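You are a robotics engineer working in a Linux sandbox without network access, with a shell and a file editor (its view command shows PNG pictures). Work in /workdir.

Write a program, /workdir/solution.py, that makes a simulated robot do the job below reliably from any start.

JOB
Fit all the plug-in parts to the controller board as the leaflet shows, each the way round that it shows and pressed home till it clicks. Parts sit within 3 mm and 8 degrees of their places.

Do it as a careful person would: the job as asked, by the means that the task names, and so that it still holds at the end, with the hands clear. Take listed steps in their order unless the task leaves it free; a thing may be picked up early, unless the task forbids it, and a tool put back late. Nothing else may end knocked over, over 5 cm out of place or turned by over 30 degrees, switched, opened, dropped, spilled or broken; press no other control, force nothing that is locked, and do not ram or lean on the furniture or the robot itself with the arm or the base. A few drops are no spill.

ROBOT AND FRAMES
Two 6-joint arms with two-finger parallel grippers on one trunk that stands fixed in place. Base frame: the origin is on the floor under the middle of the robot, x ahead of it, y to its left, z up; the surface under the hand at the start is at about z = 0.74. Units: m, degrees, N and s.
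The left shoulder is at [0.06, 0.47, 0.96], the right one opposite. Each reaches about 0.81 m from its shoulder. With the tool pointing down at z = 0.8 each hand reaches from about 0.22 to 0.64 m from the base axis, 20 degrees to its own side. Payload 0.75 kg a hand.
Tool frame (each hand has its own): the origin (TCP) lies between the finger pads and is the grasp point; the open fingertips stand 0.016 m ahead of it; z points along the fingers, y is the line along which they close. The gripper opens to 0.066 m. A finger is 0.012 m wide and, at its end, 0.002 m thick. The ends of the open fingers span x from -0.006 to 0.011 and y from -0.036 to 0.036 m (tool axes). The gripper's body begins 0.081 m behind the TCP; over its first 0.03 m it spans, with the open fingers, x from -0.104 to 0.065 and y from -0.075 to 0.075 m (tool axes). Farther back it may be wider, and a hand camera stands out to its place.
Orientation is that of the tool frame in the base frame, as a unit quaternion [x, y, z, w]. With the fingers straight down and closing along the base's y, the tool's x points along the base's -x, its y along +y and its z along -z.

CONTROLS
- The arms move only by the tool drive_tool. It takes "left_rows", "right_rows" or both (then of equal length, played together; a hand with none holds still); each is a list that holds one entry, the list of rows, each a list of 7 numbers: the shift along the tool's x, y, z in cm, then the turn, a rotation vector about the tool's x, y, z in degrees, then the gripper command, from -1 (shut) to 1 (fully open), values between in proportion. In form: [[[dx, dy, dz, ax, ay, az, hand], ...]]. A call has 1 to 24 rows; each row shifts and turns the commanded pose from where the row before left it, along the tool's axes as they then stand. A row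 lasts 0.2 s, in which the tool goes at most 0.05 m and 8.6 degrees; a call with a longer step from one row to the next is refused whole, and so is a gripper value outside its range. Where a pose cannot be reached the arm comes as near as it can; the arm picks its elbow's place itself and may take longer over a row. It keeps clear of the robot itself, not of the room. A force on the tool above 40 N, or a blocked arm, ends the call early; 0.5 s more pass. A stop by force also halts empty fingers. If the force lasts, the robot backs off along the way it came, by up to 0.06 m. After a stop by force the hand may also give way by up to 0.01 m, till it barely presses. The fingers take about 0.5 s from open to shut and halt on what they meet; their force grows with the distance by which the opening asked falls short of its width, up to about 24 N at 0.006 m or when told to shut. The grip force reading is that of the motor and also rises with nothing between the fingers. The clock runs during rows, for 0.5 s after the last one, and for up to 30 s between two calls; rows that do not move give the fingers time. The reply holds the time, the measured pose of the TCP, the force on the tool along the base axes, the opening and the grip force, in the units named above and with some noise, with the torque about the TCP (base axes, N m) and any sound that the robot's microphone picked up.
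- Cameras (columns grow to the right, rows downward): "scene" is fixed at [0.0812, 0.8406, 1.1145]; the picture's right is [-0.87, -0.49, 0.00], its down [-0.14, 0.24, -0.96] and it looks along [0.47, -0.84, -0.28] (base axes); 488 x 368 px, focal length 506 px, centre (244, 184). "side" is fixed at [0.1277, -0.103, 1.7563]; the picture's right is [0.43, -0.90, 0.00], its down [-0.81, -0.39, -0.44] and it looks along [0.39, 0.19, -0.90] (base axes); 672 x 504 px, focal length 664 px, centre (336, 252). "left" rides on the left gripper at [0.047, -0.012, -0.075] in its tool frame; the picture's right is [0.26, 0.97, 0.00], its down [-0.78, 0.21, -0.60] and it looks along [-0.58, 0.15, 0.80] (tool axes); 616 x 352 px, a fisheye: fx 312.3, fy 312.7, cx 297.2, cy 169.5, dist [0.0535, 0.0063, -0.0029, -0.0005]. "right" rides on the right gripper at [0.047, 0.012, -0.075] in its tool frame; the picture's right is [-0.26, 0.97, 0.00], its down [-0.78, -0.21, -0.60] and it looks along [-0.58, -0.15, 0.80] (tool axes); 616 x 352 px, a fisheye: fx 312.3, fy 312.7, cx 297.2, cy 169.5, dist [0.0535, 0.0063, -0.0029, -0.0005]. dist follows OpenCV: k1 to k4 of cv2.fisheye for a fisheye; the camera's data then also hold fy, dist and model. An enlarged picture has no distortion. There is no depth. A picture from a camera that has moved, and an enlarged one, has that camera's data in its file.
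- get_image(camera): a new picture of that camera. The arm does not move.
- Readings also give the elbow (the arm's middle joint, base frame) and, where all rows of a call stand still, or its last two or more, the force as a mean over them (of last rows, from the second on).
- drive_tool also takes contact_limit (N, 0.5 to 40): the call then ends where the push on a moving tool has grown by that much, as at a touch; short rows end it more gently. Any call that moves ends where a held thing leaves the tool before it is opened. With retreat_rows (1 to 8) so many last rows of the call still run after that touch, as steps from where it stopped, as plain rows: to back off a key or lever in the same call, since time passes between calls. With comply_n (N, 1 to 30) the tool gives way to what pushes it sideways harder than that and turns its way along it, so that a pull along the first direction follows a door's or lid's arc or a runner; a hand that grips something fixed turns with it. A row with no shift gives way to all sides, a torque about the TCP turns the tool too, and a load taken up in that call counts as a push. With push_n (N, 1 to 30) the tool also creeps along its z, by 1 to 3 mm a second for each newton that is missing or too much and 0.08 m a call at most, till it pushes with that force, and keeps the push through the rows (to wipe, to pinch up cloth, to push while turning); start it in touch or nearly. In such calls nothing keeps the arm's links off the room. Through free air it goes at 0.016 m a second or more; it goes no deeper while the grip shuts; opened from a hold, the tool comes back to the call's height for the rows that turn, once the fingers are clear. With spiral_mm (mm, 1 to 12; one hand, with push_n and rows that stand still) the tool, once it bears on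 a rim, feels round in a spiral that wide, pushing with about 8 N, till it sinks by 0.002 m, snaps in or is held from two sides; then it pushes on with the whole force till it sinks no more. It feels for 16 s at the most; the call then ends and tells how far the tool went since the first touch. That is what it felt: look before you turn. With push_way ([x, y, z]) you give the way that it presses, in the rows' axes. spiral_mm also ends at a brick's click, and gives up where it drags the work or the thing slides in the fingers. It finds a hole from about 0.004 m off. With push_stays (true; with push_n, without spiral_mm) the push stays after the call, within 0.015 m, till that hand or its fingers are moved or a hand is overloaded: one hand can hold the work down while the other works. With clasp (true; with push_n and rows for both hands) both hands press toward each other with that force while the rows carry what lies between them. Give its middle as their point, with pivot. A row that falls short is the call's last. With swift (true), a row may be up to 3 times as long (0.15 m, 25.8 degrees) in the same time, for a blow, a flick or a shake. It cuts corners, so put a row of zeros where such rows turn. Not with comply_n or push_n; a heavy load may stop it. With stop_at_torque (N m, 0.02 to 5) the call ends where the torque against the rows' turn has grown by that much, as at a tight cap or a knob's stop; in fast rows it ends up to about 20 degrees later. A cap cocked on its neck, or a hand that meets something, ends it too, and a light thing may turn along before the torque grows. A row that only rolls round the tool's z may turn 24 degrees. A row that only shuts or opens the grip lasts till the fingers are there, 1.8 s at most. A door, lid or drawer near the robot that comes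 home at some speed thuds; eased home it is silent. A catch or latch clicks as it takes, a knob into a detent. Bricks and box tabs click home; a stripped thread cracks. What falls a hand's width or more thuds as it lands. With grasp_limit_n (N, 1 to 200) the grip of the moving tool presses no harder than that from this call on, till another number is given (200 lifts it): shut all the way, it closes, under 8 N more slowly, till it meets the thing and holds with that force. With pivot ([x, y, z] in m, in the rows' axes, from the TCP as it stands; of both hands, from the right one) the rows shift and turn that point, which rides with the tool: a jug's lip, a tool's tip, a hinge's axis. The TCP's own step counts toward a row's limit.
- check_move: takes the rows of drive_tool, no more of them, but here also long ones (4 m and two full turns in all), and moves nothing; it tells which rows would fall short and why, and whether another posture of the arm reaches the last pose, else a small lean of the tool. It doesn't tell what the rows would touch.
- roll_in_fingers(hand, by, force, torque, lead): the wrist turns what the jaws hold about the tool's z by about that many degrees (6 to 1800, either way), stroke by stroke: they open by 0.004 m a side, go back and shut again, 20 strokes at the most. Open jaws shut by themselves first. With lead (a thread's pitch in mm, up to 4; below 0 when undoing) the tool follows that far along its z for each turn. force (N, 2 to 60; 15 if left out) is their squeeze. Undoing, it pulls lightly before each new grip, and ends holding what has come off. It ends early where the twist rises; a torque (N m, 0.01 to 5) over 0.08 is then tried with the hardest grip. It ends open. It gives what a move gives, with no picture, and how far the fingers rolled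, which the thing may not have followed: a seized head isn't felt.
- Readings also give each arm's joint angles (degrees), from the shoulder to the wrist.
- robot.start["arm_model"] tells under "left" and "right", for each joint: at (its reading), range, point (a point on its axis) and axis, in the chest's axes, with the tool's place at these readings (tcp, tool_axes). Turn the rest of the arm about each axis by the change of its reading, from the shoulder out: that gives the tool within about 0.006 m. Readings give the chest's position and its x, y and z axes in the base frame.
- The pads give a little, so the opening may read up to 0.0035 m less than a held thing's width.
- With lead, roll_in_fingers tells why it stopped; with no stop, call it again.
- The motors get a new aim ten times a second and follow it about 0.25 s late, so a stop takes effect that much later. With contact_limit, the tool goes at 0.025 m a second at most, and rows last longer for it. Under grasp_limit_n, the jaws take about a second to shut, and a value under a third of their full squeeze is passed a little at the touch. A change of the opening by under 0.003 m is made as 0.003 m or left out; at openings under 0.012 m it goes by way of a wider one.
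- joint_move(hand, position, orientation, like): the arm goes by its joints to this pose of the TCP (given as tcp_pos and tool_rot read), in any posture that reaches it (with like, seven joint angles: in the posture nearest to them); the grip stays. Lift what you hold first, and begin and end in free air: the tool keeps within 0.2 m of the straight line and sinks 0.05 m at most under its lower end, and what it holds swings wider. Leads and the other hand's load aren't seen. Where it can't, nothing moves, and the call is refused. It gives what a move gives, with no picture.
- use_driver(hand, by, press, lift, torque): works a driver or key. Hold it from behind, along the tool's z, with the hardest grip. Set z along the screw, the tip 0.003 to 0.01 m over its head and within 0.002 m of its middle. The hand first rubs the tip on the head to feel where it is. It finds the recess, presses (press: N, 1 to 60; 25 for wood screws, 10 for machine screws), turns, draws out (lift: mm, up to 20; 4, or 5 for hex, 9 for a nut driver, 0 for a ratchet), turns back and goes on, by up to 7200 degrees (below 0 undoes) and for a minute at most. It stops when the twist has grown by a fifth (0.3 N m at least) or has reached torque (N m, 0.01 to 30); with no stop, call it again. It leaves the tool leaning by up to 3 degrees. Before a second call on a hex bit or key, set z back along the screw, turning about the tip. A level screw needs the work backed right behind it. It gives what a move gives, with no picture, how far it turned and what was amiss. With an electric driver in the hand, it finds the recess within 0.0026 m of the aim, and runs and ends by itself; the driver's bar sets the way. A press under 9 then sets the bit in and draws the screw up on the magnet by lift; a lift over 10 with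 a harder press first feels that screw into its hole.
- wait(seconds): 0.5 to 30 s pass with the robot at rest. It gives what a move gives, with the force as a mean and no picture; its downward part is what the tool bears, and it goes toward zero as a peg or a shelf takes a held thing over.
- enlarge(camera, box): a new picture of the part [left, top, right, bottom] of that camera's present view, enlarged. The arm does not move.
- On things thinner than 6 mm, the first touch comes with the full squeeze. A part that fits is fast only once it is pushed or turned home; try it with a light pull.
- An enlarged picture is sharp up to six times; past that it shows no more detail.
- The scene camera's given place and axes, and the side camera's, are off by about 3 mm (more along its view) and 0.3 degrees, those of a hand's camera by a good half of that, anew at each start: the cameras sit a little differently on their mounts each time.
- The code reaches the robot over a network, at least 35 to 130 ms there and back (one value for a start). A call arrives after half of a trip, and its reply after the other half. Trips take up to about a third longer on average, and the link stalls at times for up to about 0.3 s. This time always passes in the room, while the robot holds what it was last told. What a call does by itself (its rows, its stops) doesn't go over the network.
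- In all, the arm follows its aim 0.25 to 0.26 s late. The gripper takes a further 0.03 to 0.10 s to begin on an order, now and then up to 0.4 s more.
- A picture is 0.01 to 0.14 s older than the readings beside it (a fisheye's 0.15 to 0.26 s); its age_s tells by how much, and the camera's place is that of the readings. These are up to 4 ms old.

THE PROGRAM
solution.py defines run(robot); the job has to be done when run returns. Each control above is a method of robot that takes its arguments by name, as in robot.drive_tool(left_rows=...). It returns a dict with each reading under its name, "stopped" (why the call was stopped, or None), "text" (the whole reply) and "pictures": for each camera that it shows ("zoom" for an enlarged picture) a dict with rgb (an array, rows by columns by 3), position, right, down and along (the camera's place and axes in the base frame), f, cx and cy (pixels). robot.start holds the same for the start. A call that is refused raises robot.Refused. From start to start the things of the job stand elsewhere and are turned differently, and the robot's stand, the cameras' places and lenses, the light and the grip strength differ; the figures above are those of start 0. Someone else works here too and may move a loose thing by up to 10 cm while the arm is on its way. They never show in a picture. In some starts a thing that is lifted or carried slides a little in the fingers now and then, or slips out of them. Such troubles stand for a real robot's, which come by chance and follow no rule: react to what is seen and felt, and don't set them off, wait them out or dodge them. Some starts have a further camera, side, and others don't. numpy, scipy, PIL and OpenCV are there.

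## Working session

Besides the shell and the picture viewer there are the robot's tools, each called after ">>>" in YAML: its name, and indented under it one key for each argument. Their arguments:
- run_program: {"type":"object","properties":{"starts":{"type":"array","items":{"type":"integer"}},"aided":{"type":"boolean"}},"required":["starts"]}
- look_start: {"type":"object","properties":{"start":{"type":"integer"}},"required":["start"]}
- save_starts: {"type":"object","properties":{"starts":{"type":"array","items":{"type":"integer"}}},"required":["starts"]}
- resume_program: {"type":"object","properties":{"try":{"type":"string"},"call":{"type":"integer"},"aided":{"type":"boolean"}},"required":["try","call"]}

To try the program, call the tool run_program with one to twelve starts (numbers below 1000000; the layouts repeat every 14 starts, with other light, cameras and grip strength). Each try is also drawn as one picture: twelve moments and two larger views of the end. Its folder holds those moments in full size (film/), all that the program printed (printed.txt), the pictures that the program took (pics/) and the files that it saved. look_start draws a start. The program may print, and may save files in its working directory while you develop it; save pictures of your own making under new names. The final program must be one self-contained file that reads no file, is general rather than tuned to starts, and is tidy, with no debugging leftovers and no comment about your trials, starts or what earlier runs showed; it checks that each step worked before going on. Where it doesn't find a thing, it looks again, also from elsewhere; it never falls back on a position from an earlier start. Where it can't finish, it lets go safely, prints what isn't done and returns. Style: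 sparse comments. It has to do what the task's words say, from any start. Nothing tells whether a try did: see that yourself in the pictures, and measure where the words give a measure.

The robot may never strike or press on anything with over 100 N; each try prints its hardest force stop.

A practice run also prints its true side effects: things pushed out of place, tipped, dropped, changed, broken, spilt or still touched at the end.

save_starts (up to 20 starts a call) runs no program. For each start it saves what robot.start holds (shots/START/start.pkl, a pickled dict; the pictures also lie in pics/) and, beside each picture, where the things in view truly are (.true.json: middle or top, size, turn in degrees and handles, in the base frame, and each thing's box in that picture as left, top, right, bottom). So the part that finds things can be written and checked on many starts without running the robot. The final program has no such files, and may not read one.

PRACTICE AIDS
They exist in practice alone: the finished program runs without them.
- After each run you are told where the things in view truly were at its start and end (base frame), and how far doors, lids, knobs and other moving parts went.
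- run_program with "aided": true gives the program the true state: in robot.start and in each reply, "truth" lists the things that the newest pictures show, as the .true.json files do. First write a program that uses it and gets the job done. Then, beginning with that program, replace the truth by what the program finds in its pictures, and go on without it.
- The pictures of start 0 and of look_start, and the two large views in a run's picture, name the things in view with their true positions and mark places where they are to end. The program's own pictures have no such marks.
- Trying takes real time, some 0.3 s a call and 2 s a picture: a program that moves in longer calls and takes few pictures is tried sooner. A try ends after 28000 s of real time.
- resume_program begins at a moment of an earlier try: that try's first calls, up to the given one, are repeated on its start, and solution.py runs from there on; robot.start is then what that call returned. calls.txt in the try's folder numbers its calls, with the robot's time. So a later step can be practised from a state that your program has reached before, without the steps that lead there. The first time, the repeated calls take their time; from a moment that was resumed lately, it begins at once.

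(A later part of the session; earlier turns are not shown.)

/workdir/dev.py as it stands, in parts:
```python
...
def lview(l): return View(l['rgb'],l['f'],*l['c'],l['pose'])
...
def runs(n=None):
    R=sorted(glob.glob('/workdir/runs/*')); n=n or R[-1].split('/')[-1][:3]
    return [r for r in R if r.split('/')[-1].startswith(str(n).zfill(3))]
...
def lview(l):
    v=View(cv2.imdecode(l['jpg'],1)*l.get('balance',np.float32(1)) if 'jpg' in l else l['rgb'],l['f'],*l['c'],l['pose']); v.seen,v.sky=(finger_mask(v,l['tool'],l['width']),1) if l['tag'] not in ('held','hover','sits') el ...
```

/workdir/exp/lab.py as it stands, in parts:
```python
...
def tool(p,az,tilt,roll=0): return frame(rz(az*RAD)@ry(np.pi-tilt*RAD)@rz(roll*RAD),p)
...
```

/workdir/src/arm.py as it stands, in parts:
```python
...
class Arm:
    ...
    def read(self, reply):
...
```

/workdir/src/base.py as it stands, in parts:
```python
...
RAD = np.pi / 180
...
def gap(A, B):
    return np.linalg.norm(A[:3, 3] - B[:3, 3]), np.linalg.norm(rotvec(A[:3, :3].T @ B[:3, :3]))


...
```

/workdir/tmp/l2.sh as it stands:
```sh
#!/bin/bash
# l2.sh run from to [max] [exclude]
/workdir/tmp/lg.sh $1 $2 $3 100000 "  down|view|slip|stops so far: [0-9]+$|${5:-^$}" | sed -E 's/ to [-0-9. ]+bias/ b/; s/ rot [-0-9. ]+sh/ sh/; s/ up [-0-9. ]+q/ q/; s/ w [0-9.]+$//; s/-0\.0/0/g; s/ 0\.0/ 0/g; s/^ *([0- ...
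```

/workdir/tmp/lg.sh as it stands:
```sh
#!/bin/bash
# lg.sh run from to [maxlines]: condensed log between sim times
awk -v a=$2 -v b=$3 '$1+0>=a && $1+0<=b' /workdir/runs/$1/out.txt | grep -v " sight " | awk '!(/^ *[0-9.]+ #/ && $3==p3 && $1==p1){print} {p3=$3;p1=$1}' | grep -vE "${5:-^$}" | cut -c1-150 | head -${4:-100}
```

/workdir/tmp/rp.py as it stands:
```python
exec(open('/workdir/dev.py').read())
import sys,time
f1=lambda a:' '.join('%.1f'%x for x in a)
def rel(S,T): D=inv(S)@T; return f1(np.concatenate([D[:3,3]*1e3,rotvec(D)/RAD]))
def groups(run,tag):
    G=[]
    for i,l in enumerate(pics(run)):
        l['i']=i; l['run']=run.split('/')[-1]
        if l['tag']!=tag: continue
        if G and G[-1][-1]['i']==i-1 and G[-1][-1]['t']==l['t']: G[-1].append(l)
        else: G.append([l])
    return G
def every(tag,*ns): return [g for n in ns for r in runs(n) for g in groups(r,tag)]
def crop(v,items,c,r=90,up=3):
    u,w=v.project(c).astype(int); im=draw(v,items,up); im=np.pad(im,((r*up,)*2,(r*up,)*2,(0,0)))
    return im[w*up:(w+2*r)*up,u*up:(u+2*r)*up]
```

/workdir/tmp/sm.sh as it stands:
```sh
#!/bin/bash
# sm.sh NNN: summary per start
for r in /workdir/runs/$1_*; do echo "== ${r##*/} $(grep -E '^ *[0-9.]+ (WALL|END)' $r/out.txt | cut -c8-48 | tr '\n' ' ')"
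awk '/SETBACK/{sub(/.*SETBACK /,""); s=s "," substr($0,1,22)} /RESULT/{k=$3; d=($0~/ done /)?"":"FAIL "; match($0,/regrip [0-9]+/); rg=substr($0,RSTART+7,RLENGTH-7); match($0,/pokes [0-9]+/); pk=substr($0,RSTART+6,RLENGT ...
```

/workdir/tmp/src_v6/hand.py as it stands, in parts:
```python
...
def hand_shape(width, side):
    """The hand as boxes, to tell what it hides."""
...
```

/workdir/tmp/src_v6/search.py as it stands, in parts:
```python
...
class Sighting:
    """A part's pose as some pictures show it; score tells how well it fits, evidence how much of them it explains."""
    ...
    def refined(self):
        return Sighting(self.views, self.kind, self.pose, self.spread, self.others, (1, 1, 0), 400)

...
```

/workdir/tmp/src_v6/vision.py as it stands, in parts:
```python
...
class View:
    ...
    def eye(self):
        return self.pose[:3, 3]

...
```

>>> run_program:
  starts: [309,312,315,319]

```text
start 309: the program ran to its end; ended at 1068 s after 611 calls; force stops 0; side effects: none; picture: runs/032_start309/film.png
truly, at the start (base frame, m): controller board middle [0.562, 0.027, 0.772], turned -90.0 degrees; red driver module middle [0.711, 0.335, 0.747], turned -16.0 degrees; heat sink middle [0.65, 0.408, 0.748], turned -34.0 degrees; green terminal plug middle [0.455, 0.256, 0.758], turned -69.0 degrees; purple driver module middle [0.517, 0.366, 0.759], turned -84.0 degrees; heat sink middle [0.529, 0.414, 0.747], turned 78.0 degrees; green terminal plug middle [0.436, 0.006, 0.758], turned 4.0 degrees; blue driver module middle [0.556, 0.249, 0.759], turned 116.0 degrees; heat sink middle [0.515, 0.228, 0.76], turned 152.0 degrees; green terminal plug middle [0.455, 0.337, 0.758], turned -72.0 degrees; yellow driver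 module middle [0.676, 0.226, 0.759], turned 158.0 degrees; heat sink middle [0.596, 0.251, 0.76], turned -119.0 degrees; green terminal plug middle [0.376, 0.343, 0.746], turned -98.0 degrees; teal processor module middle [0.561, -0.16, 0.759], turned -163.0 degrees; white regulator module middle [0.63, -0.268, 0.761], turned -88.0 degrees; orange relay middle [0.669, -0.151, 0.76], turned -5.0 degrees
truly, at the end (base frame, m): controller board middle [0.554, 0.031, 0.772], turned -91.0 degrees; red driver module middle [0.561, 0.111, 0.784], turned -90.0 degrees; heat sink middle [0.65, 0.408, 0.748], turned -34.0 degrees; green terminal plug middle [0.455, 0.256, 0.758], turned -69.0 degrees; purple driver module middle [0.517, 0.366, 0.759], turned -84.0 degrees; heat sink middle [0.529, 0.414, 0.747], turned 78.0 degrees; green terminal plug middle [0.608, 0.111, 0.788], turned -91.0 degrees; blue driver module middle [0.556, 0.249, 0.759], turned 116.0 degrees; heat sink middle [0.515, 0.228, 0.76], turned 152.0 degrees; green terminal plug middle [0.455, 0.337, 0.758], turned -72.0 degrees; yellow driver module middle [0.676, 0.226, 0.759], turned 158.0 degrees; heat sink middle [0.596, 0.251, 0.76], turned -119.0 degrees; green terminal plug middle [0.607, -0.009, 0.788], turned -91.0 degrees; teal processor module middle [0.561, -0.16, 0.759], turned -163.0 degrees; white regulator module middle [0.63, -0.268, 0.761], turned -88.0 degrees; orange relay middle [0.51, -0.052, 0.792], turned 90.0 degrees

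start 312: the program ran to its end; ended at 1331 s after 756 calls; force stops 1, the hardest at 40 N; side effects: none; picture: runs/032_start312/film.png
truly, at the start (base frame, m): controller board middle [0.576, 0.007, 0.772], turned -176.0 degrees; red driver module middle [0.64, 0.38, 0.759], turned 158.0 degrees; heat sink middle [0.594, 0.297, 0.76], turned 157.0 degrees; green terminal plug middle [0.448, 0.317, 0.758], turned 68.0 degrees; purple driver module middle [0.52, 0.34, 0.759], turned -111.0 degrees; heat sink middle [0.546, 0.255, 0.76], turned -127.0 degrees; green terminal plug middle [0.438, 0.147, 0.758], turned 21.0 degrees; blue driver module middle [0.637, 0.22, 0.759], turned 26.0 degrees; heat sink middle [0.515, 0.232, 0.76], turned 167.0 degrees; green terminal plug middle [0.482, 0.18, 0.758], turned 71.0 degrees; yellow driver module middle [0.674, 0.149, 0.759], turned -16.0 degrees; heat sink middle [0.613, 0.174, 0.76], turned -108.0 degrees; green terminal plug middle [0.437, -0.122, 0.758], turned -148.0 degrees; teal processor module middle [0.605, -0.141, 0.759], turned 18.0 degrees; white regulator module middle [0.52, -0.26, 0.761], turned 121.0 degrees; orange relay middle [0.526, -0.131, 0.76], turned 158.0 degrees
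truly, at the end (base frame, m): controller board middle [0.531, 0.045, 0.772], turned 174.0 degrees; red driver module middle [0.61, 0.031, 0.784], turned 174.0 degrees; heat sink middle [0.594, 0.297, 0.76], turned 157.0 degrees; green terminal plug middle [0.447, 0.317, 0.758], turned 68.0 degrees; purple driver module middle [0.52, 0.34, 0.759], turned -111.0 degrees; heat sink middle [0.546, 0.255, 0.76], turned -127.0 degrees; green terminal plug middle [0.486, -0.003, 0.788], turned 173.0 degrees; blue driver module middle [0.637, 0.22, 0.759], turned 26.0 degrees; heat sink middle [0.515, 0.232, 0.76], turned 167.0 degrees; green terminal plug middle [0.605, -0.016, 0.788], turned -6.0 degrees; yellow driver module middle [0.674, 0.149, 0.759], turned -16.0 degrees; heat sink middle [0.613, 0.174, 0.76], turned -108.0 degrees; green terminal plug middle [0.436, -0.121, 0.758], turned -148.0 degrees; teal processor module middle [0.605, -0.141, 0.759], turned 18.0 degrees; white regulator module middle [0.52, -0.26, 0.761], turned 121.0 degrees; orange relay middle [0.452, 0.097, 0.793], turned -6.0 degrees

start 315: the program ran to its end; ended at 1195 s after 643 calls; force stops 0; side effects: none; picture: runs/032_start315/film.png
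truly, at the start (base frame, m): controller board middle [0.559, 0.03, 0.772], turned -90.0 degrees; red driver module middle [0.658, 0.39, 0.759], turned 28.0 degrees; heat sink middle [0.593, 0.383, 0.76], turned -84.0 degrees; green terminal plug middle [0.422, 0.42, 0.75], turned -179.0 degrees; purple driver module middle [0.518, 0.274, 0.759], turned -160.0 degrees; heat sink middle [0.545, 0.348, 0.76], turned 107.0 degrees; green terminal plug middle [0.45, 0.336, 0.758], turned 109.0 degrees; blue driver module middle [0.612, 0.253, 0.759], turned 22.0 degrees; heat sink middle [0.559, 0.218, 0.76], turned -162.0 degrees; green terminal plug middle [0.423, 0.281, 0.758], turned -30.0 degrees; yellow driver module middle [0.632, 0.19, 0.759], turned -90.0 degrees; heat sink middle [0.68, 0.141, 0.76], turned -48.0 degrees; green terminal plug middle [0.447, 0.045, 0.758], turned -31.0 degrees; teal processor module middle [0.621, -0.176, 0.759], turned 83.0 degrees; white regulator module middle [0.623, -0.376, 0.749], turned 44.0 degrees; orange relay middle [0.672, 0.108, 0.76], turned -173.0 degrees
truly, at the end (base frame, m): controller board middle [0.551, 0.035, 0.772], turned -90.0 degrees; red driver module middle [0.557, 0.115, 0.784], turned -90.0 degrees; heat sink middle [0.593, 0.383, 0.76], turned -84.0 degrees; green terminal plug middle [0.422, 0.42, 0.75], turned -179.0 degrees; purple driver module middle [0.518, 0.274, 0.759], turned -160.0 degrees; heat sink middle [0.545, 0.348, 0.76], turned 107.0 degrees; green terminal plug middle [0.449, 0.337, 0.758], turned 109.0 degrees; blue driver module middle [0.612, 0.253, 0.759], turned 22.0 degrees; heat sink middle [0.559, 0.218, 0.76], turned -162.0 degrees; green terminal plug middle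 [0.604, -0.005, 0.788], turned -90.0 degrees; yellow driver module middle [0.632, 0.19, 0.759], turned -90.0 degrees; heat sink middle [0.68, 0.141, 0.76], turned -48.0 degrees; green terminal plug middle [0.604, 0.115, 0.788], turned -89.0 degrees; teal processor module middle [0.621, -0.176, 0.759], turned 83.0 degrees; white regulator module middle [0.623, -0.376, 0.749], turned 44.0 degrees; orange relay middle [0.672, 0.108, 0.76], turned -173.0 degrees
Not done: relay (no way to take it)

start 319: the program ran to its end; ended at 2089 s after 1167 calls; force stops 0; side effects: none; picture: runs/032_start319/film.png
truly, at the start (base frame, m): controller board middle [0.577, 0.017, 0.772], turned 3.0 degrees; red driver module middle [0.727, 0.351, 0.747], turned -16.0 degrees; heat sink middle [0.693, 0.409, 0.748], turned -93.0 degrees; green terminal plug middle [0.491, 0.256, 0.758], turned -160.0 degrees; purple driver module middle [0.575, 0.396, 0.759], turned 28.0 degrees; heat sink middle [0.507, 0.306, 0.76], turned -167.0 degrees; green terminal plug middle [0.393, 0.387, 0.746], turned 0.0 degrees; blue driver module middle [0.59, 0.205, 0.759], turned -87.0 degrees; heat sink middle [0.515, 0.21, 0.76], turned 54.0 degrees; green terminal plug middle [0.495, 0.157, 0.758], turned 111.0 degrees; yellow driver module middle [0.607, 0.16, 0.759], turned 171.0 degrees; heat sink middle [0.669, 0.166, 0.76], turned -151.0 degrees; green terminal plug middle [0.432, 0.004, 0.758], turned 11.0 degrees; teal processor module middle [0.675, -0.169, 0.759], turned -81.0 degrees; white regulator module middle [0.54, -0.27, 0.761], turned -104.0 degrees; orange relay middle [0.615, -0.09, 0.76], turned 169.0 degrees
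truly, at the end (base frame, m): controller board middle [0.577, 0.017, 0.772], turned 3.0 degrees; red driver module middle [0.497, 0.019, 0.785], turned 2.0 degrees; heat sink middle [0.693, 0.409, 0.748], turned -93.0 degrees; green terminal plug middle [0.491, 0.256, 0.758], turned -160.0 degrees; purple driver module middle [0.575, 0.396, 0.759], turned 28.0 degrees; heat sink middle [0.507, 0.306, 0.76], turned -167.0 degrees; green terminal plug middle [0.614, 0.072, 0.788], turned 3.0 degrees; blue driver module middle [0.59, 0.205, 0.759], turned -87.0 degrees; heat sink middle [0.515, 0.21, 0.76], turned 54.0 degrees; green terminal plug middle [0.495, 0.066, 0.788], turned 3.0 degrees; yellow driver module middle [0.607, 0.16, 0.759], turned 171.0 degrees; heat sink middle [0.669, 0.166, 0.76], turned -151.0 degrees; green terminal plug middle [0.432, 0.004, 0.758], turned 11.0 degrees; teal processor module middle [0.675, -0.169, 0.759], turned -81.0 degrees; white regulator module middle [0.54, -0.27, 0.761], turned -104.0 degrees; orange relay middle [0.663, -0.022, 0.793], turned -177.0 degrees
Not done: blue fuse (not begun)
```

```bash
cd /workdir; tmp/sm.sh 032 | cut -c1-200; grep -hE " (shift|pull|  pulled) |#[0-9]+ check" runs/032*/out.txt | cut -c1-170
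```

```text
== 032_start309 END cpu 73.71 MB 637 WALL 1438 {'joint_move': (4, 5), 'drive_t 
  0@363 87s r0 p0,the left arm was stopp
10:114p1 11:168 12:154p1 13:140r1 16:119 
== 032_start312 END cpu 97.45 MB 595 WALL 2463 {'joint_move': (5, 7), 'drive_t 
  0@455 254s r1 p0,the left arm was stopp,FELL661.0149.0
  10@818 363s r0 p0,no straight way for th,the left arm was stopp,the left arm was stopp,FELL475.690.7,it did not come up as ,the board is not seen 
11:124 12:144 13:110 16:129 
== 032_start315 END cpu 118.35 MB 517 WALL 1548 {'joint_move': (3, 3), 'drive_t 
  0@420 77s r0 p0,the left arm was stopp
  10@573 152s r0 p1,the fingers did not ge
11:125p1 
  12@906 FAIL nc 207s r0 p0,no way to take it,no way to take it,no way to take it,no way to take it,no way to take it,no way to take it
13:140r1 16:144r1 
== 032_start319 END cpu 144.94 MB 585 WALL 2528 {'joint_move': (2, 2), 'drive_t 
  0@328 130s r0 p0,something lies in the ,something lies in the 
10:240p1 
  11@1476 FAIL nc 907s r6 p0
12:255r1p1 13:168r1 16:183r1 
 169.1 shift -36.0 -9.0 0.0 706.28 free -21.0 -6.0 0.0 715.58 now 729.82
 233.2 shift -36.0 -9.0 0.0 706.28 free -36.0 -9.0 0.0 706.28 now 729.82
 233.2 pull left 1.01 -36.0 -9.0 0.0 tilt 44.00 at 0.0 -7.8 36.3
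 255.0   pulled 23.20 left 21.38 -10.1 -3.9 -14.1 0.4 1.0 -0.8 F 21.0 -13.5 -9.5
 276.6 #26 check left 0.68 -4.3 -7.4 -0.1 -0.0 -0.0 -0.2
 167.3 shift -36.0 12.0 0.0 733.58 free -36.0 12.0 0.0 733.58 now 761.52
 167.3 pull left 1.39 -36.0 12.0 0.0 tilt 44.00 at 40.0 -7.8 36.3
 185.6   pulled 23.20 left 15.55 -11.9 17.0 -14.6 2.7 0.7 -0.4 F 21.7 -13.8 -9.1
 188.6   pulled 23.40 left 6.56 -15.9 24.0 -20.4 3.2 0.5 -0.5 F 20.5 -11.2 -9.0
 191.5   pulled 23.20 left 2.34 -17.9 27.3 -23.2 3.3 0.7 -0.6 F 19.3 -9.0 -7.9
 200.9 #19 check left 0.65 26.6 -21.7 -0.3 0.1 -0.0 0.1
 770.1 #78 check left 0.65 15.9 -19.7 -0.1 0.0 0.1 -10.4
 173.6 shift -36.0 -12.0 0.0 699.36 free -9.0 -12.0 0.0 716.50 now 725.05
 241.1 shift -36.0 -12.0 0.0 699.36 free -18.0 -9.0 0.0 710.91 now 725.05
 303.1 shift -36.0 -12.0 0.0 699.36 free -36.0 -12.0 0.0 699.36 now 725.05
 303.1 pull left 1.11 -36.0 -12.0 0.0 tilt 44.00 at 0.0 -7.8 36.3
 320.9   pulled 23.20 left 24.93 -8.8 -3.0 -11.8 0.6 0.9 -0.9 F 20.0 -12.7 -8.3
 342.9 #33 check left 0.61 -4.4 -8.3 0.1 0.0 -0.1 0.1
 169.0 shift -36.0 -9.0 0.0 728.45 free -3.0 -3.0 0.0 750.80 now 753.54
 183.2 #19 check left 0.69 -0.0 0.1 -0.2 -0.0 -0.2 0.0
 183.2 shift -36.0 -9.0 0.0 728.45 free -3.0 -3.0 0.0 750.80 now 753.54
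 197.5 #20 check left 0.69 -0.2 0.2 -0.1 -0.1 -0.2 0.0
 197.5 shift -36.0 -9.0 0.0 728.45 free -3.0 -3.0 0.0 750.80 now 753.54
```

View /workdir/runs/032_start312/film.png

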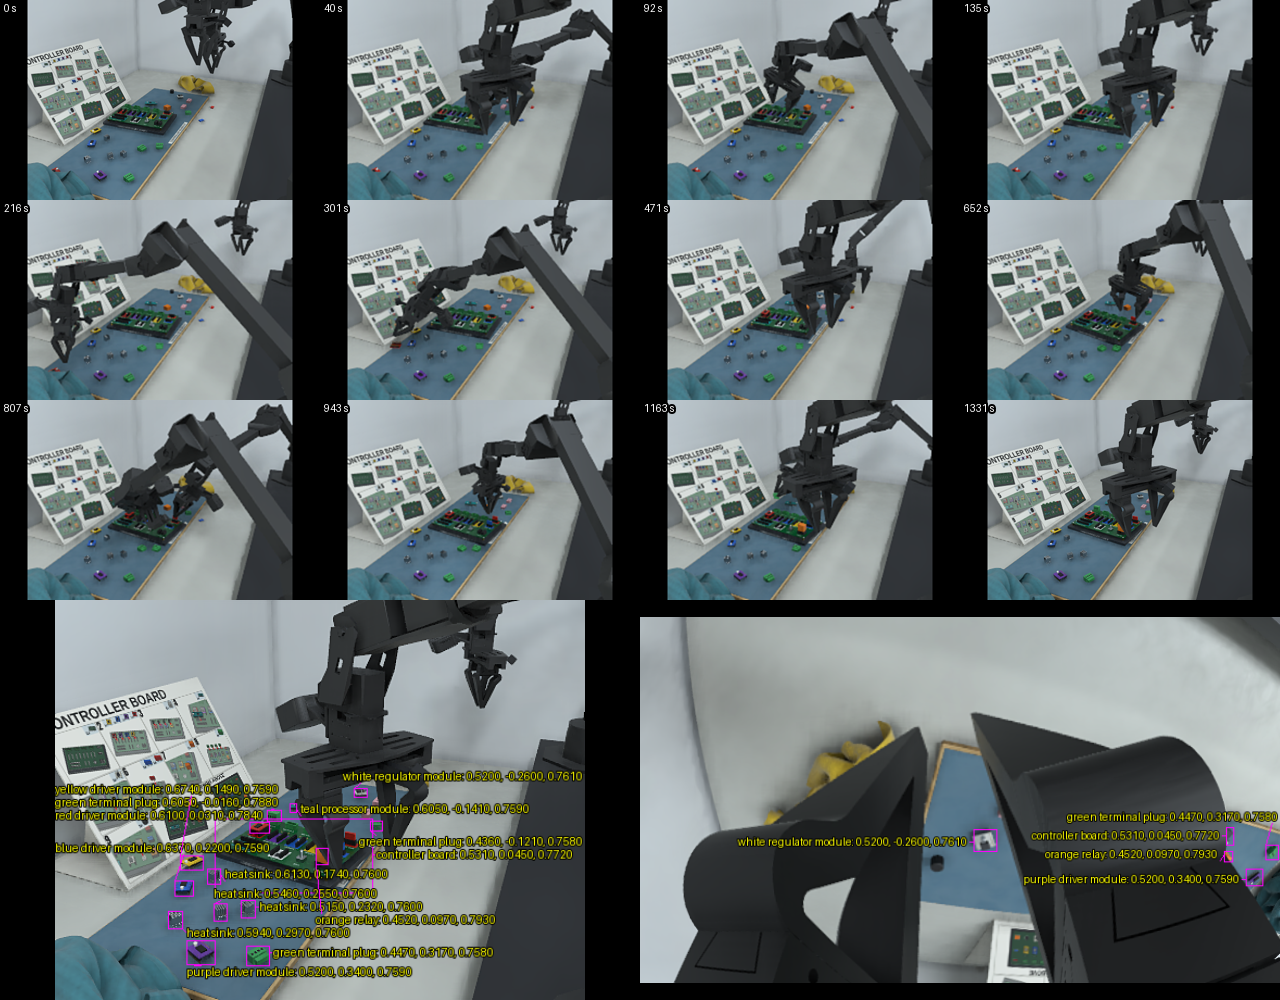

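```bash
cd /workdir; grep -h '!!' runs/032*/out.txt | grep -v snap | cut -c1-130; tmp/l2.sh 032_start312 200 330 40 "step|sight"; echo; tmp/l2.sh 032_start312 455 775 70 "sight"
```

```text
 257.8 !! left None stopped in row 10 (left hand): the held thing left the tool; the commanded pose is now the measured one
 247.8 !! left None stopped in row 10 (left hand): the held thing left the tool; the commanded pose is now the measured one
 596.9 !! left None stopped in row 4 (left hand): the force on the tool passed its limit at 40 N (the readings are from after the 
 604.8 !! left None stopped in row 4 (left hand): the held thing left the tool; the commanded pose is now the measured one
 324.5 !! left None stopped in row 14 (left hand): the held thing left the tool; the commanded pose is now the measured one
200 #19 check left 0.65 26.6 -21.7 -0.3 0.1 0 0.1
200 ===== red driver cpu 6.78 MB 217
200 spot red driver 652.0 379.0 759.0 False 0.48 0.34 0.12 08 07 06
216 #20 part left red driver 0.55 0.96 410 0
216 pick left 5.3 right inf
216 pick left 6.8 right inf
216 pick left 5.3 right inf
216 pick left 6.8 right inf
216 grasp left 36.84 tilt 40.64 in part 40.00 q -4.0 53.5 68.8 49.4 54.6 -101.5
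230 #23 hover left 0.60 0.99 0.1 0.1 0 0 0 0.1
238 settled 1.54 0.9 -0.4 1.2 0.1 -0.1 0.2
240 grip 36.84 36.20
244 #24 held left 0.51 0.86 102 0.1 0.2 0.4 -0.3 -0.7 0.2
244 direct left 3.88
244 stop 6.70 across 16.67
247 !! left None stopped in row 10 (left hand): the held thing left the tool; the commanded pose is now the measured one
247 SETBACK the left arm was stopped
258 FELL 661.0 149.0 752.0
264 #25 survey left
267 #26 strays left red driver
270 #27 strays left red driver
270 spot red driver 686.0 246.0 759.0 False 0.55 0.34 0.12 08 07 06
287 #28 part left red driver 0.46 0.86 357 0
287 pick left inf right inf
287 pick left inf right inf
287 pick left 11.1 right inf
287 pick left 12.5 right inf
287 grasp left 23.00 tilt 37.90 in part 144.00 q 29.1 61.2 53.3 -41.1 47.6 -104.2
304 #31 hover left 0.52 0.93 -0.4 0 -0.1 0 0 0
307 settled 0.87 -0.3 0.6 -0.4 -0.2 -0.3 0.1
309 grip 23.00 22.30
313 #32 held left 0.48 0.86 91 0.2 1.0 -0.6 -0.8 -0.7 -0.4
313 direct left inf
313 stop inf across 9.68
329 #33 held left 0.43 0.78 151 -0.1 0 0.7 -1.4 0.3 0.2
329 offer 0.88 0 0 0 0 0.1 0

455 RESULT 0 red driver done clicked True fail 1 regrip 1 pokes 0 sim 254 wall 1004
455 ===== red fuse cpu 30.17 MB 458
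455 spot red fuse 358.0 -235.0 747.0 False 0.62 0.14
471 #44 part right red fuse 0.67 1.07 216 0
471 pick left inf right 10.2
471 pick left inf right 11.7
471 pick left inf right 8.7
471 pick left inf right 10.2
471 grasp right 19.00 tilt 17.99 in part 108.00 q 30.8 37.7 97.1 9.8 61.1 23.4
484 #47 hover right 0.73 1.14 0.4 0 -0.1 0 0 0
488 settled 0.88 0 -0.9 0.1 0 0 0
491 grip 19.00 17.80
494 #48 held right 0.74 1.15 57 0 -2.0 -0.2 -2.5 -0.1 0.4
494 direct right inf
494 stop 10.72 across 6.86
507 #49 held right 0.61 0.98 69 0 1.8 0 3.4 -0.8 0
507 offer 1.16 -0.4 0 0.5 -0.1 0 -0.1
512 settled 0.60 0 0.3 0.5 -0.1 0.2 0.2
514 grip 5.00 3.80
527 #51 held left 0.73 1.13 16 -0.1 -0.4 -0.2 0 1.1 -0.3
527 direct left 2.25
531 insert left tilt 31.25 q 59.1 63.5 37.8 -30.2 66.7 72.5
540 #52 held left 0.66 1.05 73 -0.2 0.1 -5.1 0.1 1.3 -0.3
544 #54 held left 0.68 1.06 73 -0.2 0.2 0.1 0 0.1 -0.1
548 step 7 b -0.5 0 miss -1.1 -0.2 6.4 F -7.8 1.4 7.0 sh 64.3
549 step 7 b 0 0.1 miss -0.9 -0.2 6.3 F -7.6 0.3 8.4 sh 64.6
550 step 7 b 0.4 0.2 miss -0.1 -0.1 6.2 F -8.0 0.6 8.6 sh 64.8
551 step 11 b 0.4 0.2 miss 1.1 1.4 5.1 F -4.2 -0.4 12.5 sh 65.2
553 step 15 b 0 -0.3 miss 0.9 2.2 5.2 F 9.2 -0.2 12.5 sh 65.0
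556 #56 held left 0.61 1.00 59 3.5 0.9 0.1 3.4 -10.7 1.1
556 after False 1.4 0.3 5.4 3.7 -9.9 1.3
562 #58 held left 0.69 1.07 75 -0.7 0.3 0.6 0.9 2.8 -1.1
566 step 7 b -0.5 0 miss -0.7 0.4 4.8 F -3.8 -0.1 5.0 sh 66.0
567 step 7 b 0 0.1 miss -0.4 -0.8 4.4 F -9.0 0.9 8.1 sh 66.5
568 step 11 b 0.3 0.6 miss 1.1 -1.9 4.0 F -1.4 -2.0 11.7 sh 67.0
570 step 15 b -0.1 1.4 miss -0.3 -1.6 3.8 F -2.1 -1.3 11.6 sh 66.5
571 step 19 b 0 2.0 miss -0.8 -1.9 0.9 F 5.6 -2.9 16.2 sh 67.6
572 step 23 b 0.3 2.7 miss -0.7 -1.9 0.8 F -3.3 -0.8 20.5 sh 68.5
573 step 27 b 0.5 3.5 miss -0.7 -2.0 -1.4 F -5.6 -0.4 23.7 sh 69.2
577 #60 held left 0.77 1.18 55 1.3 1.3 29.0 -1.3 -169.0 7.0
577 after False 4.2 2.1 27.7 -2.5 -168.4 7.1
579 SETBACK no straight way for the left arm
591 direct left inf
591 stop inf across 4.47
596 !! left None stopped in row 4 (left hand): the force on the tool passed its limit at 40 N (the readings are from after the stop); t
596 SETBACK the left arm was stopped
598 TEXT right stops so far: 1, the hardest at 40 N
604 !! left None stopped in row 4 (left hand): the held thing left the tool; the commanded pose is now the measured one
604 SETBACK the left arm was stopped
614 FELL 475.6 90.7 752.0
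619 #62 survey left
623 #63 strays left red fuse 0.84 -55.9 3.4 29.0
626 #64 strays left red fuse 0.84 -55.9 3.4 29.0 0.81 109.4 3.2 29.0 0.38 -47.4 5.9 29.0
626 spot red fuse 603.1 29.3 782.0 True 0.14
639 #65 part left red fuse 0.42 0.67 52 -6
645 #68 survey left
645 spot red fuse 437.9 23.7 782.0 True 0.16
658 #69 part left red fuse 0.68 1.08 133 0
658 pick left 1.4 right 1.1
658 grasp right 5.00 tilt 37.68 in part 32.00 q 63.9 60.2 48.7 -40.6 66.9 -92.8
672 #72 hover right 0.67 0.97 0.3 -0.5 0 -0.1 0 0
679 settled 0.80 0.3 -0.1 0.7 0 0 -0.2
681 grip 5.00 3.80
686 SETBACK it did not come up as it should
697 spot red fuse 442.6 25.1 790.1 True 0.16
712 #73 part left red fuse 0.66 1.05 124 0
712 pick left 1.6 right 0.8
712 grasp right 5.00 tilt 29.98 in part 24.00 q 61.3 59.7 46.6 -31.6 68.7 -99.9
725 #76 hover right 0.56 0.79 -0.4 -0.2 0 0 0 0
732 settled 0.59 -0.2 0.1 0.5 0.1 -0.1 0
```

```bash
cd /workdir; cat tmp/ms.py; python3 tmp/ms.py 4 0.55 312:56,57,58,59,60,61,69,70
```

```text
exec(open('/workdir/dev.py').read())
import sys
# ms.py cols scale run:idx,idx run:idx ...
ims=[]
for a in sys.argv[3:]:
    r,I=a.split(':'); P=pics(r if '_' in r else '0*_start'+r) if '_' in r else pics(sorted(glob.glob('/workdir/runs/*_start'+r))[-1])
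    for i in eval('np.r_['+I+']'):
        l=P[i]; v=lview(l); ims.append(label(draw(v,[(BOARD if k=='board' else SHAPES[k],T) for k,T in l['items'] if k]),'%s %d %s %s'%(r[-3:],i,l['tag'],' '.join('%.2f'%x if isinstance(x,float) else str(x) for x in l['notes'])[:36])))
sheet(ims,int(sys.argv[1]),'/workdir/tmp/a.png',float(sys.argv[2]))
```

View /workdir/tmp/a.png

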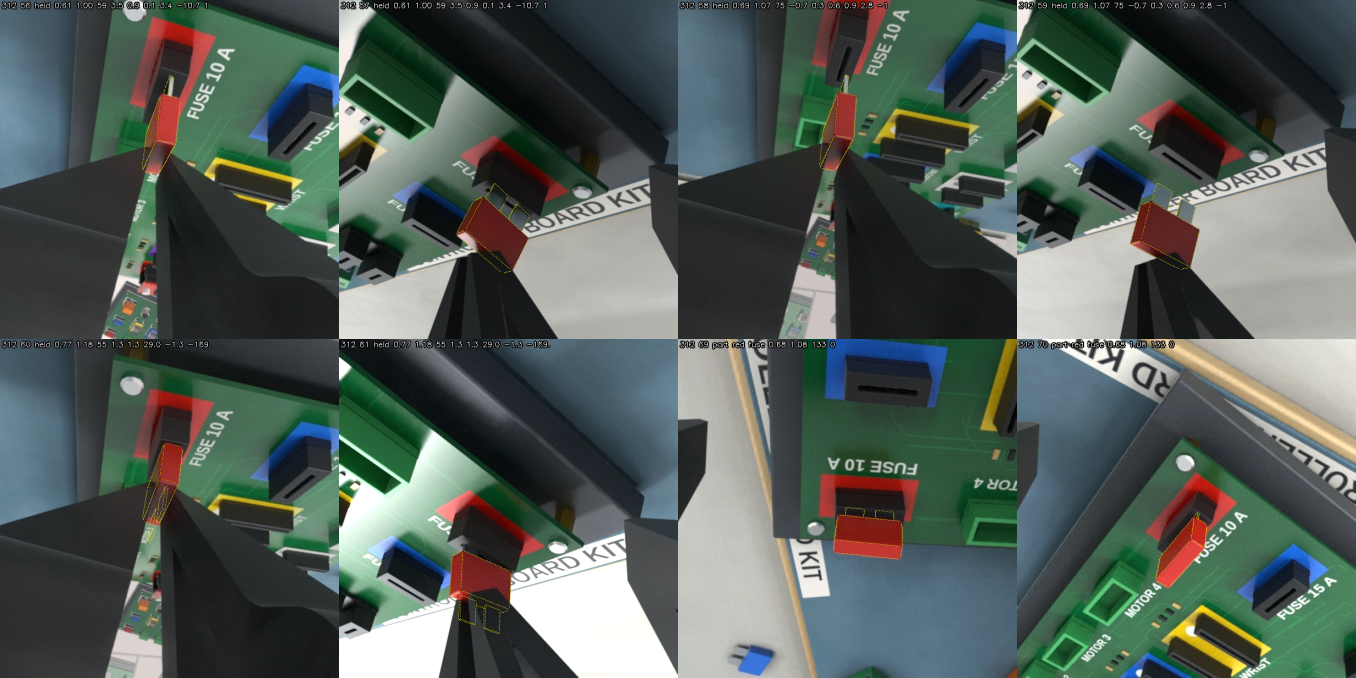

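```bash
cd /workdir; tmp/l2.sh 032_start319 568 1480 75 "sight|hover|settled|offer|spot|step|grip|pick|part" | cut -c1-110
```

```text
568 ===== blue fuse cpu 37.51 MB 499
606 #56 held right 0.49 0.72 24 -0.2 -0.7 0.1 1.1 0.1 1.3
606 direct right inf
606 stop inf across 16.76
617 #57 held right 0.53 0.91 62 -0.1 0.5 -0.4 -1.0 -0.1 -1.4
632 #59 held left 0.76 0.76 3 -0.8 0.2 0.2 -0.1 0.9 0.3
632 direct left inf
632 stop inf across 16.90
650 #60 held left 0.43 0.75 20 -0.3 -0.4 -0.9 0.3 0.9 0.2
670 #62 held right 0.47 0.71 19 0.1 0.4 0.4 0.4 -0.6 0.4
670 direct right inf
670 stop inf across 15.86
685 #63 held right 0.57 0.93 59 0.4 -0.7 1.4 -0.4 -1.7 -0.8
701 #65 held left 0.48 0.48 1 -0.2 0.2 0 0.1 0.3 0.2
701 direct left inf
701 stop inf across 17.01
708 #66 held left 0.84 0.84 3 -0.1 -0.1 0 0 0.1 -0.1
712 down -1.3 1.5 0.8 0.3 0.1 -0.5
750 #71 held left 0.46 0.86 36 -0.1 -0.2 1.6 0.5 -0.1 -0.5
750 direct left inf
750 stop inf across 16.71
760 #72 held left 0.61 1.01 74 0.1 -0.7 -0.2 -4.5 -0.4 0.4
775 #74 held right 0.79 1.13 8 -1.1 0 -0.1 0.8 2.9 0.3
775 direct right inf
775 stop inf across 16.79
789 #75 held right 0.54 0.94 32 -0.9 0.2 24.6 0.4 177.7 -0.4
791 direct right inf
791 stop inf across 16.72
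811 #77 held right 0.47 0.80 27 -0.6 -0.5 25.6 -179.2 0.2 0.4
813 direct right inf
813 stop inf across 16.80
828 #79 held right 0.73 1.14 7 0.1 -0.4 0.1 -0.7 -0.9 0.1
831 down -0.4 -0.6 -0.7 -0.1 0 -0.1
873 #84 held right 0.47 0.84 35 -0.2 -0.4 0.7 0.5 0.1 0.2
873 direct right inf
873 stop inf across 16.64
889 #85 held right 0.59 0.90 60 0.2 1.7 -0.4 5.9 0 0.2
906 #87 held left 0.63 0.63 2 0.3 -0.2 0.1 -0.3 -0.1 0.2
906 direct left inf
906 stop inf across 16.79
923 #88 held left 0.45 0.81 30 0.9 0.4 -2.0 0.8 -0.4 -0.5
943 #90 held right 0.50 0.84 31 0 0.6 1.6 2.0 -1.0 -0.1
943 direct right inf
943 stop inf across 15.83
955 #91 held right 0.58 0.95 66 0 -0.7 -0.4 -1.9 0.7 0.4
973 #93 held left 0.88 0.88 5 -0.4 0.3 0.1 0 1.1 0.3
973 direct left inf
973 stop inf across 16.97
983 #94 held left 0.79 1.15 5 0.1 -0.3 0 -0.3 -0.1 -0.2
986 down -1.2 1.1 0.3 0.1 0.3 0
1022 #99 held left 0.79 1.18 57 -0.1 -1.7 1.2 3.4 -0.2 0.4
1022 direct left inf
1022 stop inf across 16.72
1038 #100 held left 0.44 0.83 56 0.4 2.0 -0.5 4.1 0.1 0.5
1057 #102 held right 0.87 1.19 5 -0.5 0.2 -0.2 0.1 -1.0 0.2
1057 direct right inf
1057 stop inf across 17.47
1080 #103 held right 0.68 1.07 34 0.5 -0.2 -0.6 1.0 1.4 0
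1099 #105 held left 0.54 0.90 28 0.3 -1.3 0.7 -1.8 -0.2 -0.2
1099 direct left inf
1099 stop inf across 15.78
1112 #106 held left 0.42 0.79 47 -0.8 0.9 -2.3 -0.2 0.6 0
1131 #108 held right 0.45 0.61 2 -0.2 0.2 0.1 -0.6 0.6 0.4
1131 direct right inf
1131 stop inf across 17.07
1138 #109 held right 0.73 1.04 6 -0.1 -0.2 0 0 0.4 -0.2
1142 down 0.2 1.2 -1.0 -0.3 0 0.3
1188 #114 held right 0.71 1.08 10 -0.5 -0.5 -0.2 -0.4 2.2 -0.4
1188 direct right inf
1188 stop inf across 16.93
1206 #115 held right 0.61 0.99 37 1.3 0.8 -1.1 2.2 -2.7 0.4
1227 #117 held left 0.57 0.85 23 -0.2 -0.5 0.9 -1.6 0.1 -0.1
1227 direct left inf
1227 stop inf across 15.82
1242 #118 held left 0.49 0.86 54 -0.1 0.7 -0.4 2.8 -1.8 1.0
```

```bash
cd /workdir; cat > tmp/t2.py <<'EOF'
exec(open('/workdir/tmp/rp.py').read())
for n in (29,30,31,32):
  for r in runs(n):
    try: G=groups(r,'held')
    except Exception as e: continue
    for g in G:
        l=g[0]
        if len(g)<2 or 'prior' not in l: continue
        T=l['items'][0][1]
        if gap(T,l['prior'])[1]>50*RAD:
            hands=[(hand_shape(w+0.0005,s),P) for P,w,s in l['hands']]; tool=l['hands'][l['holder']][0]
            V=[lview(x) for x in g]
            spread=np.kron(np.eye(2),tool[:3,:3])*np.r_[np.array([3,.7,3])/1000,np.array([2,7,2])*RAD]
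            a=Sighting(V,l['part'],l['prior'],spread,hands).refined(); b=Sighting(V,l['part'],T,spread,hands).refined()
            print(r[-12:],l['i'],int(l['t']),l['part'],'prior %.2f %d new %.2f %d'%(a.score,a.evidence,b.score,b.evidence),rel(l['prior'],T))
EOF
python3 tmp/t2.py 2>&1 | cut -c1-130
```

```text
Traceback (most recent call last):
  File "/workdir/tmp/t2.py", line 11, in <module>
    hands=[(hand_shape(w+0.0005,s),P) for P,w,s in l['hands']]; tool=l['hands'][l['holder']][0]
                                                                                ~^^^^^^^^^^
KeyError: 'holder'
```

```bash
cd /workdir; sed -i "s/'prior' not in l/'holder' not in l/" tmp/t2.py; python3 tmp/t2.py 2>&1 | cut -c1-130
```

```text
031_start295 342 3803 plug prior 0.31 -19 new 0.83 108 6.8 5.6 1.9 -10.6 18.0 49.6
031_start298 354 4297 plug prior 0.32 -13 new 0.91 114 -6.7 -5.8 5.1 -14.1 28.8 42.9
031_start301 461 3917 plug prior 0.92 161 new 0.92 161 0.3 0.2 -0.8 -0.1 0.6 179.9
031_start301 469 4022 plug prior 0.38 0 new 0.81 92 1.8 -2.9 -2.6 -0.2 0.5 -61.5
031_start301 477 4124 plug prior 0.94 169 new 0.94 169 0.2 0.2 -0.1 0.1 -1.0 179.9
031_start301 494 4343 plug prior 0.92 165 new 0.93 165 -0.0 0.2 -0.3 0.2 -0.7 179.9
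031_start303 285 3072 plug prior 0.85 85 new 0.85 84 1.0 -0.1 -1.5 3.5 -1.8 178.8
031_start303 305 3311 plug prior 0.87 88 new 0.88 88 0.4 -0.0 0.1 0.0 0.7 179.5
031_start303 382 4037 plug prior 0.82 145 new 0.82 145 0.6 0.6 -0.7 0.1 2.7 180.0
031_start305 462 5085 relay prior 0.46 29 new 0.67 67 -13.3 -12.7 20.8 -30.3 92.6 30.5
032_start312 60 577 red fuse prior 0.97 50 new 1.16 55 1.3 1.3 29.0 -1.3 -169.0 7.0
032_start319 75 789 blue fuse prior 0.79 25 new 0.90 29 -0.9 0.2 24.6 0.4 177.7 -0.4
032_start319 77 811 blue fuse prior 0.69 18 new 0.76 24 -0.6 -0.5 25.6 -179.2 0.2 0.4
```

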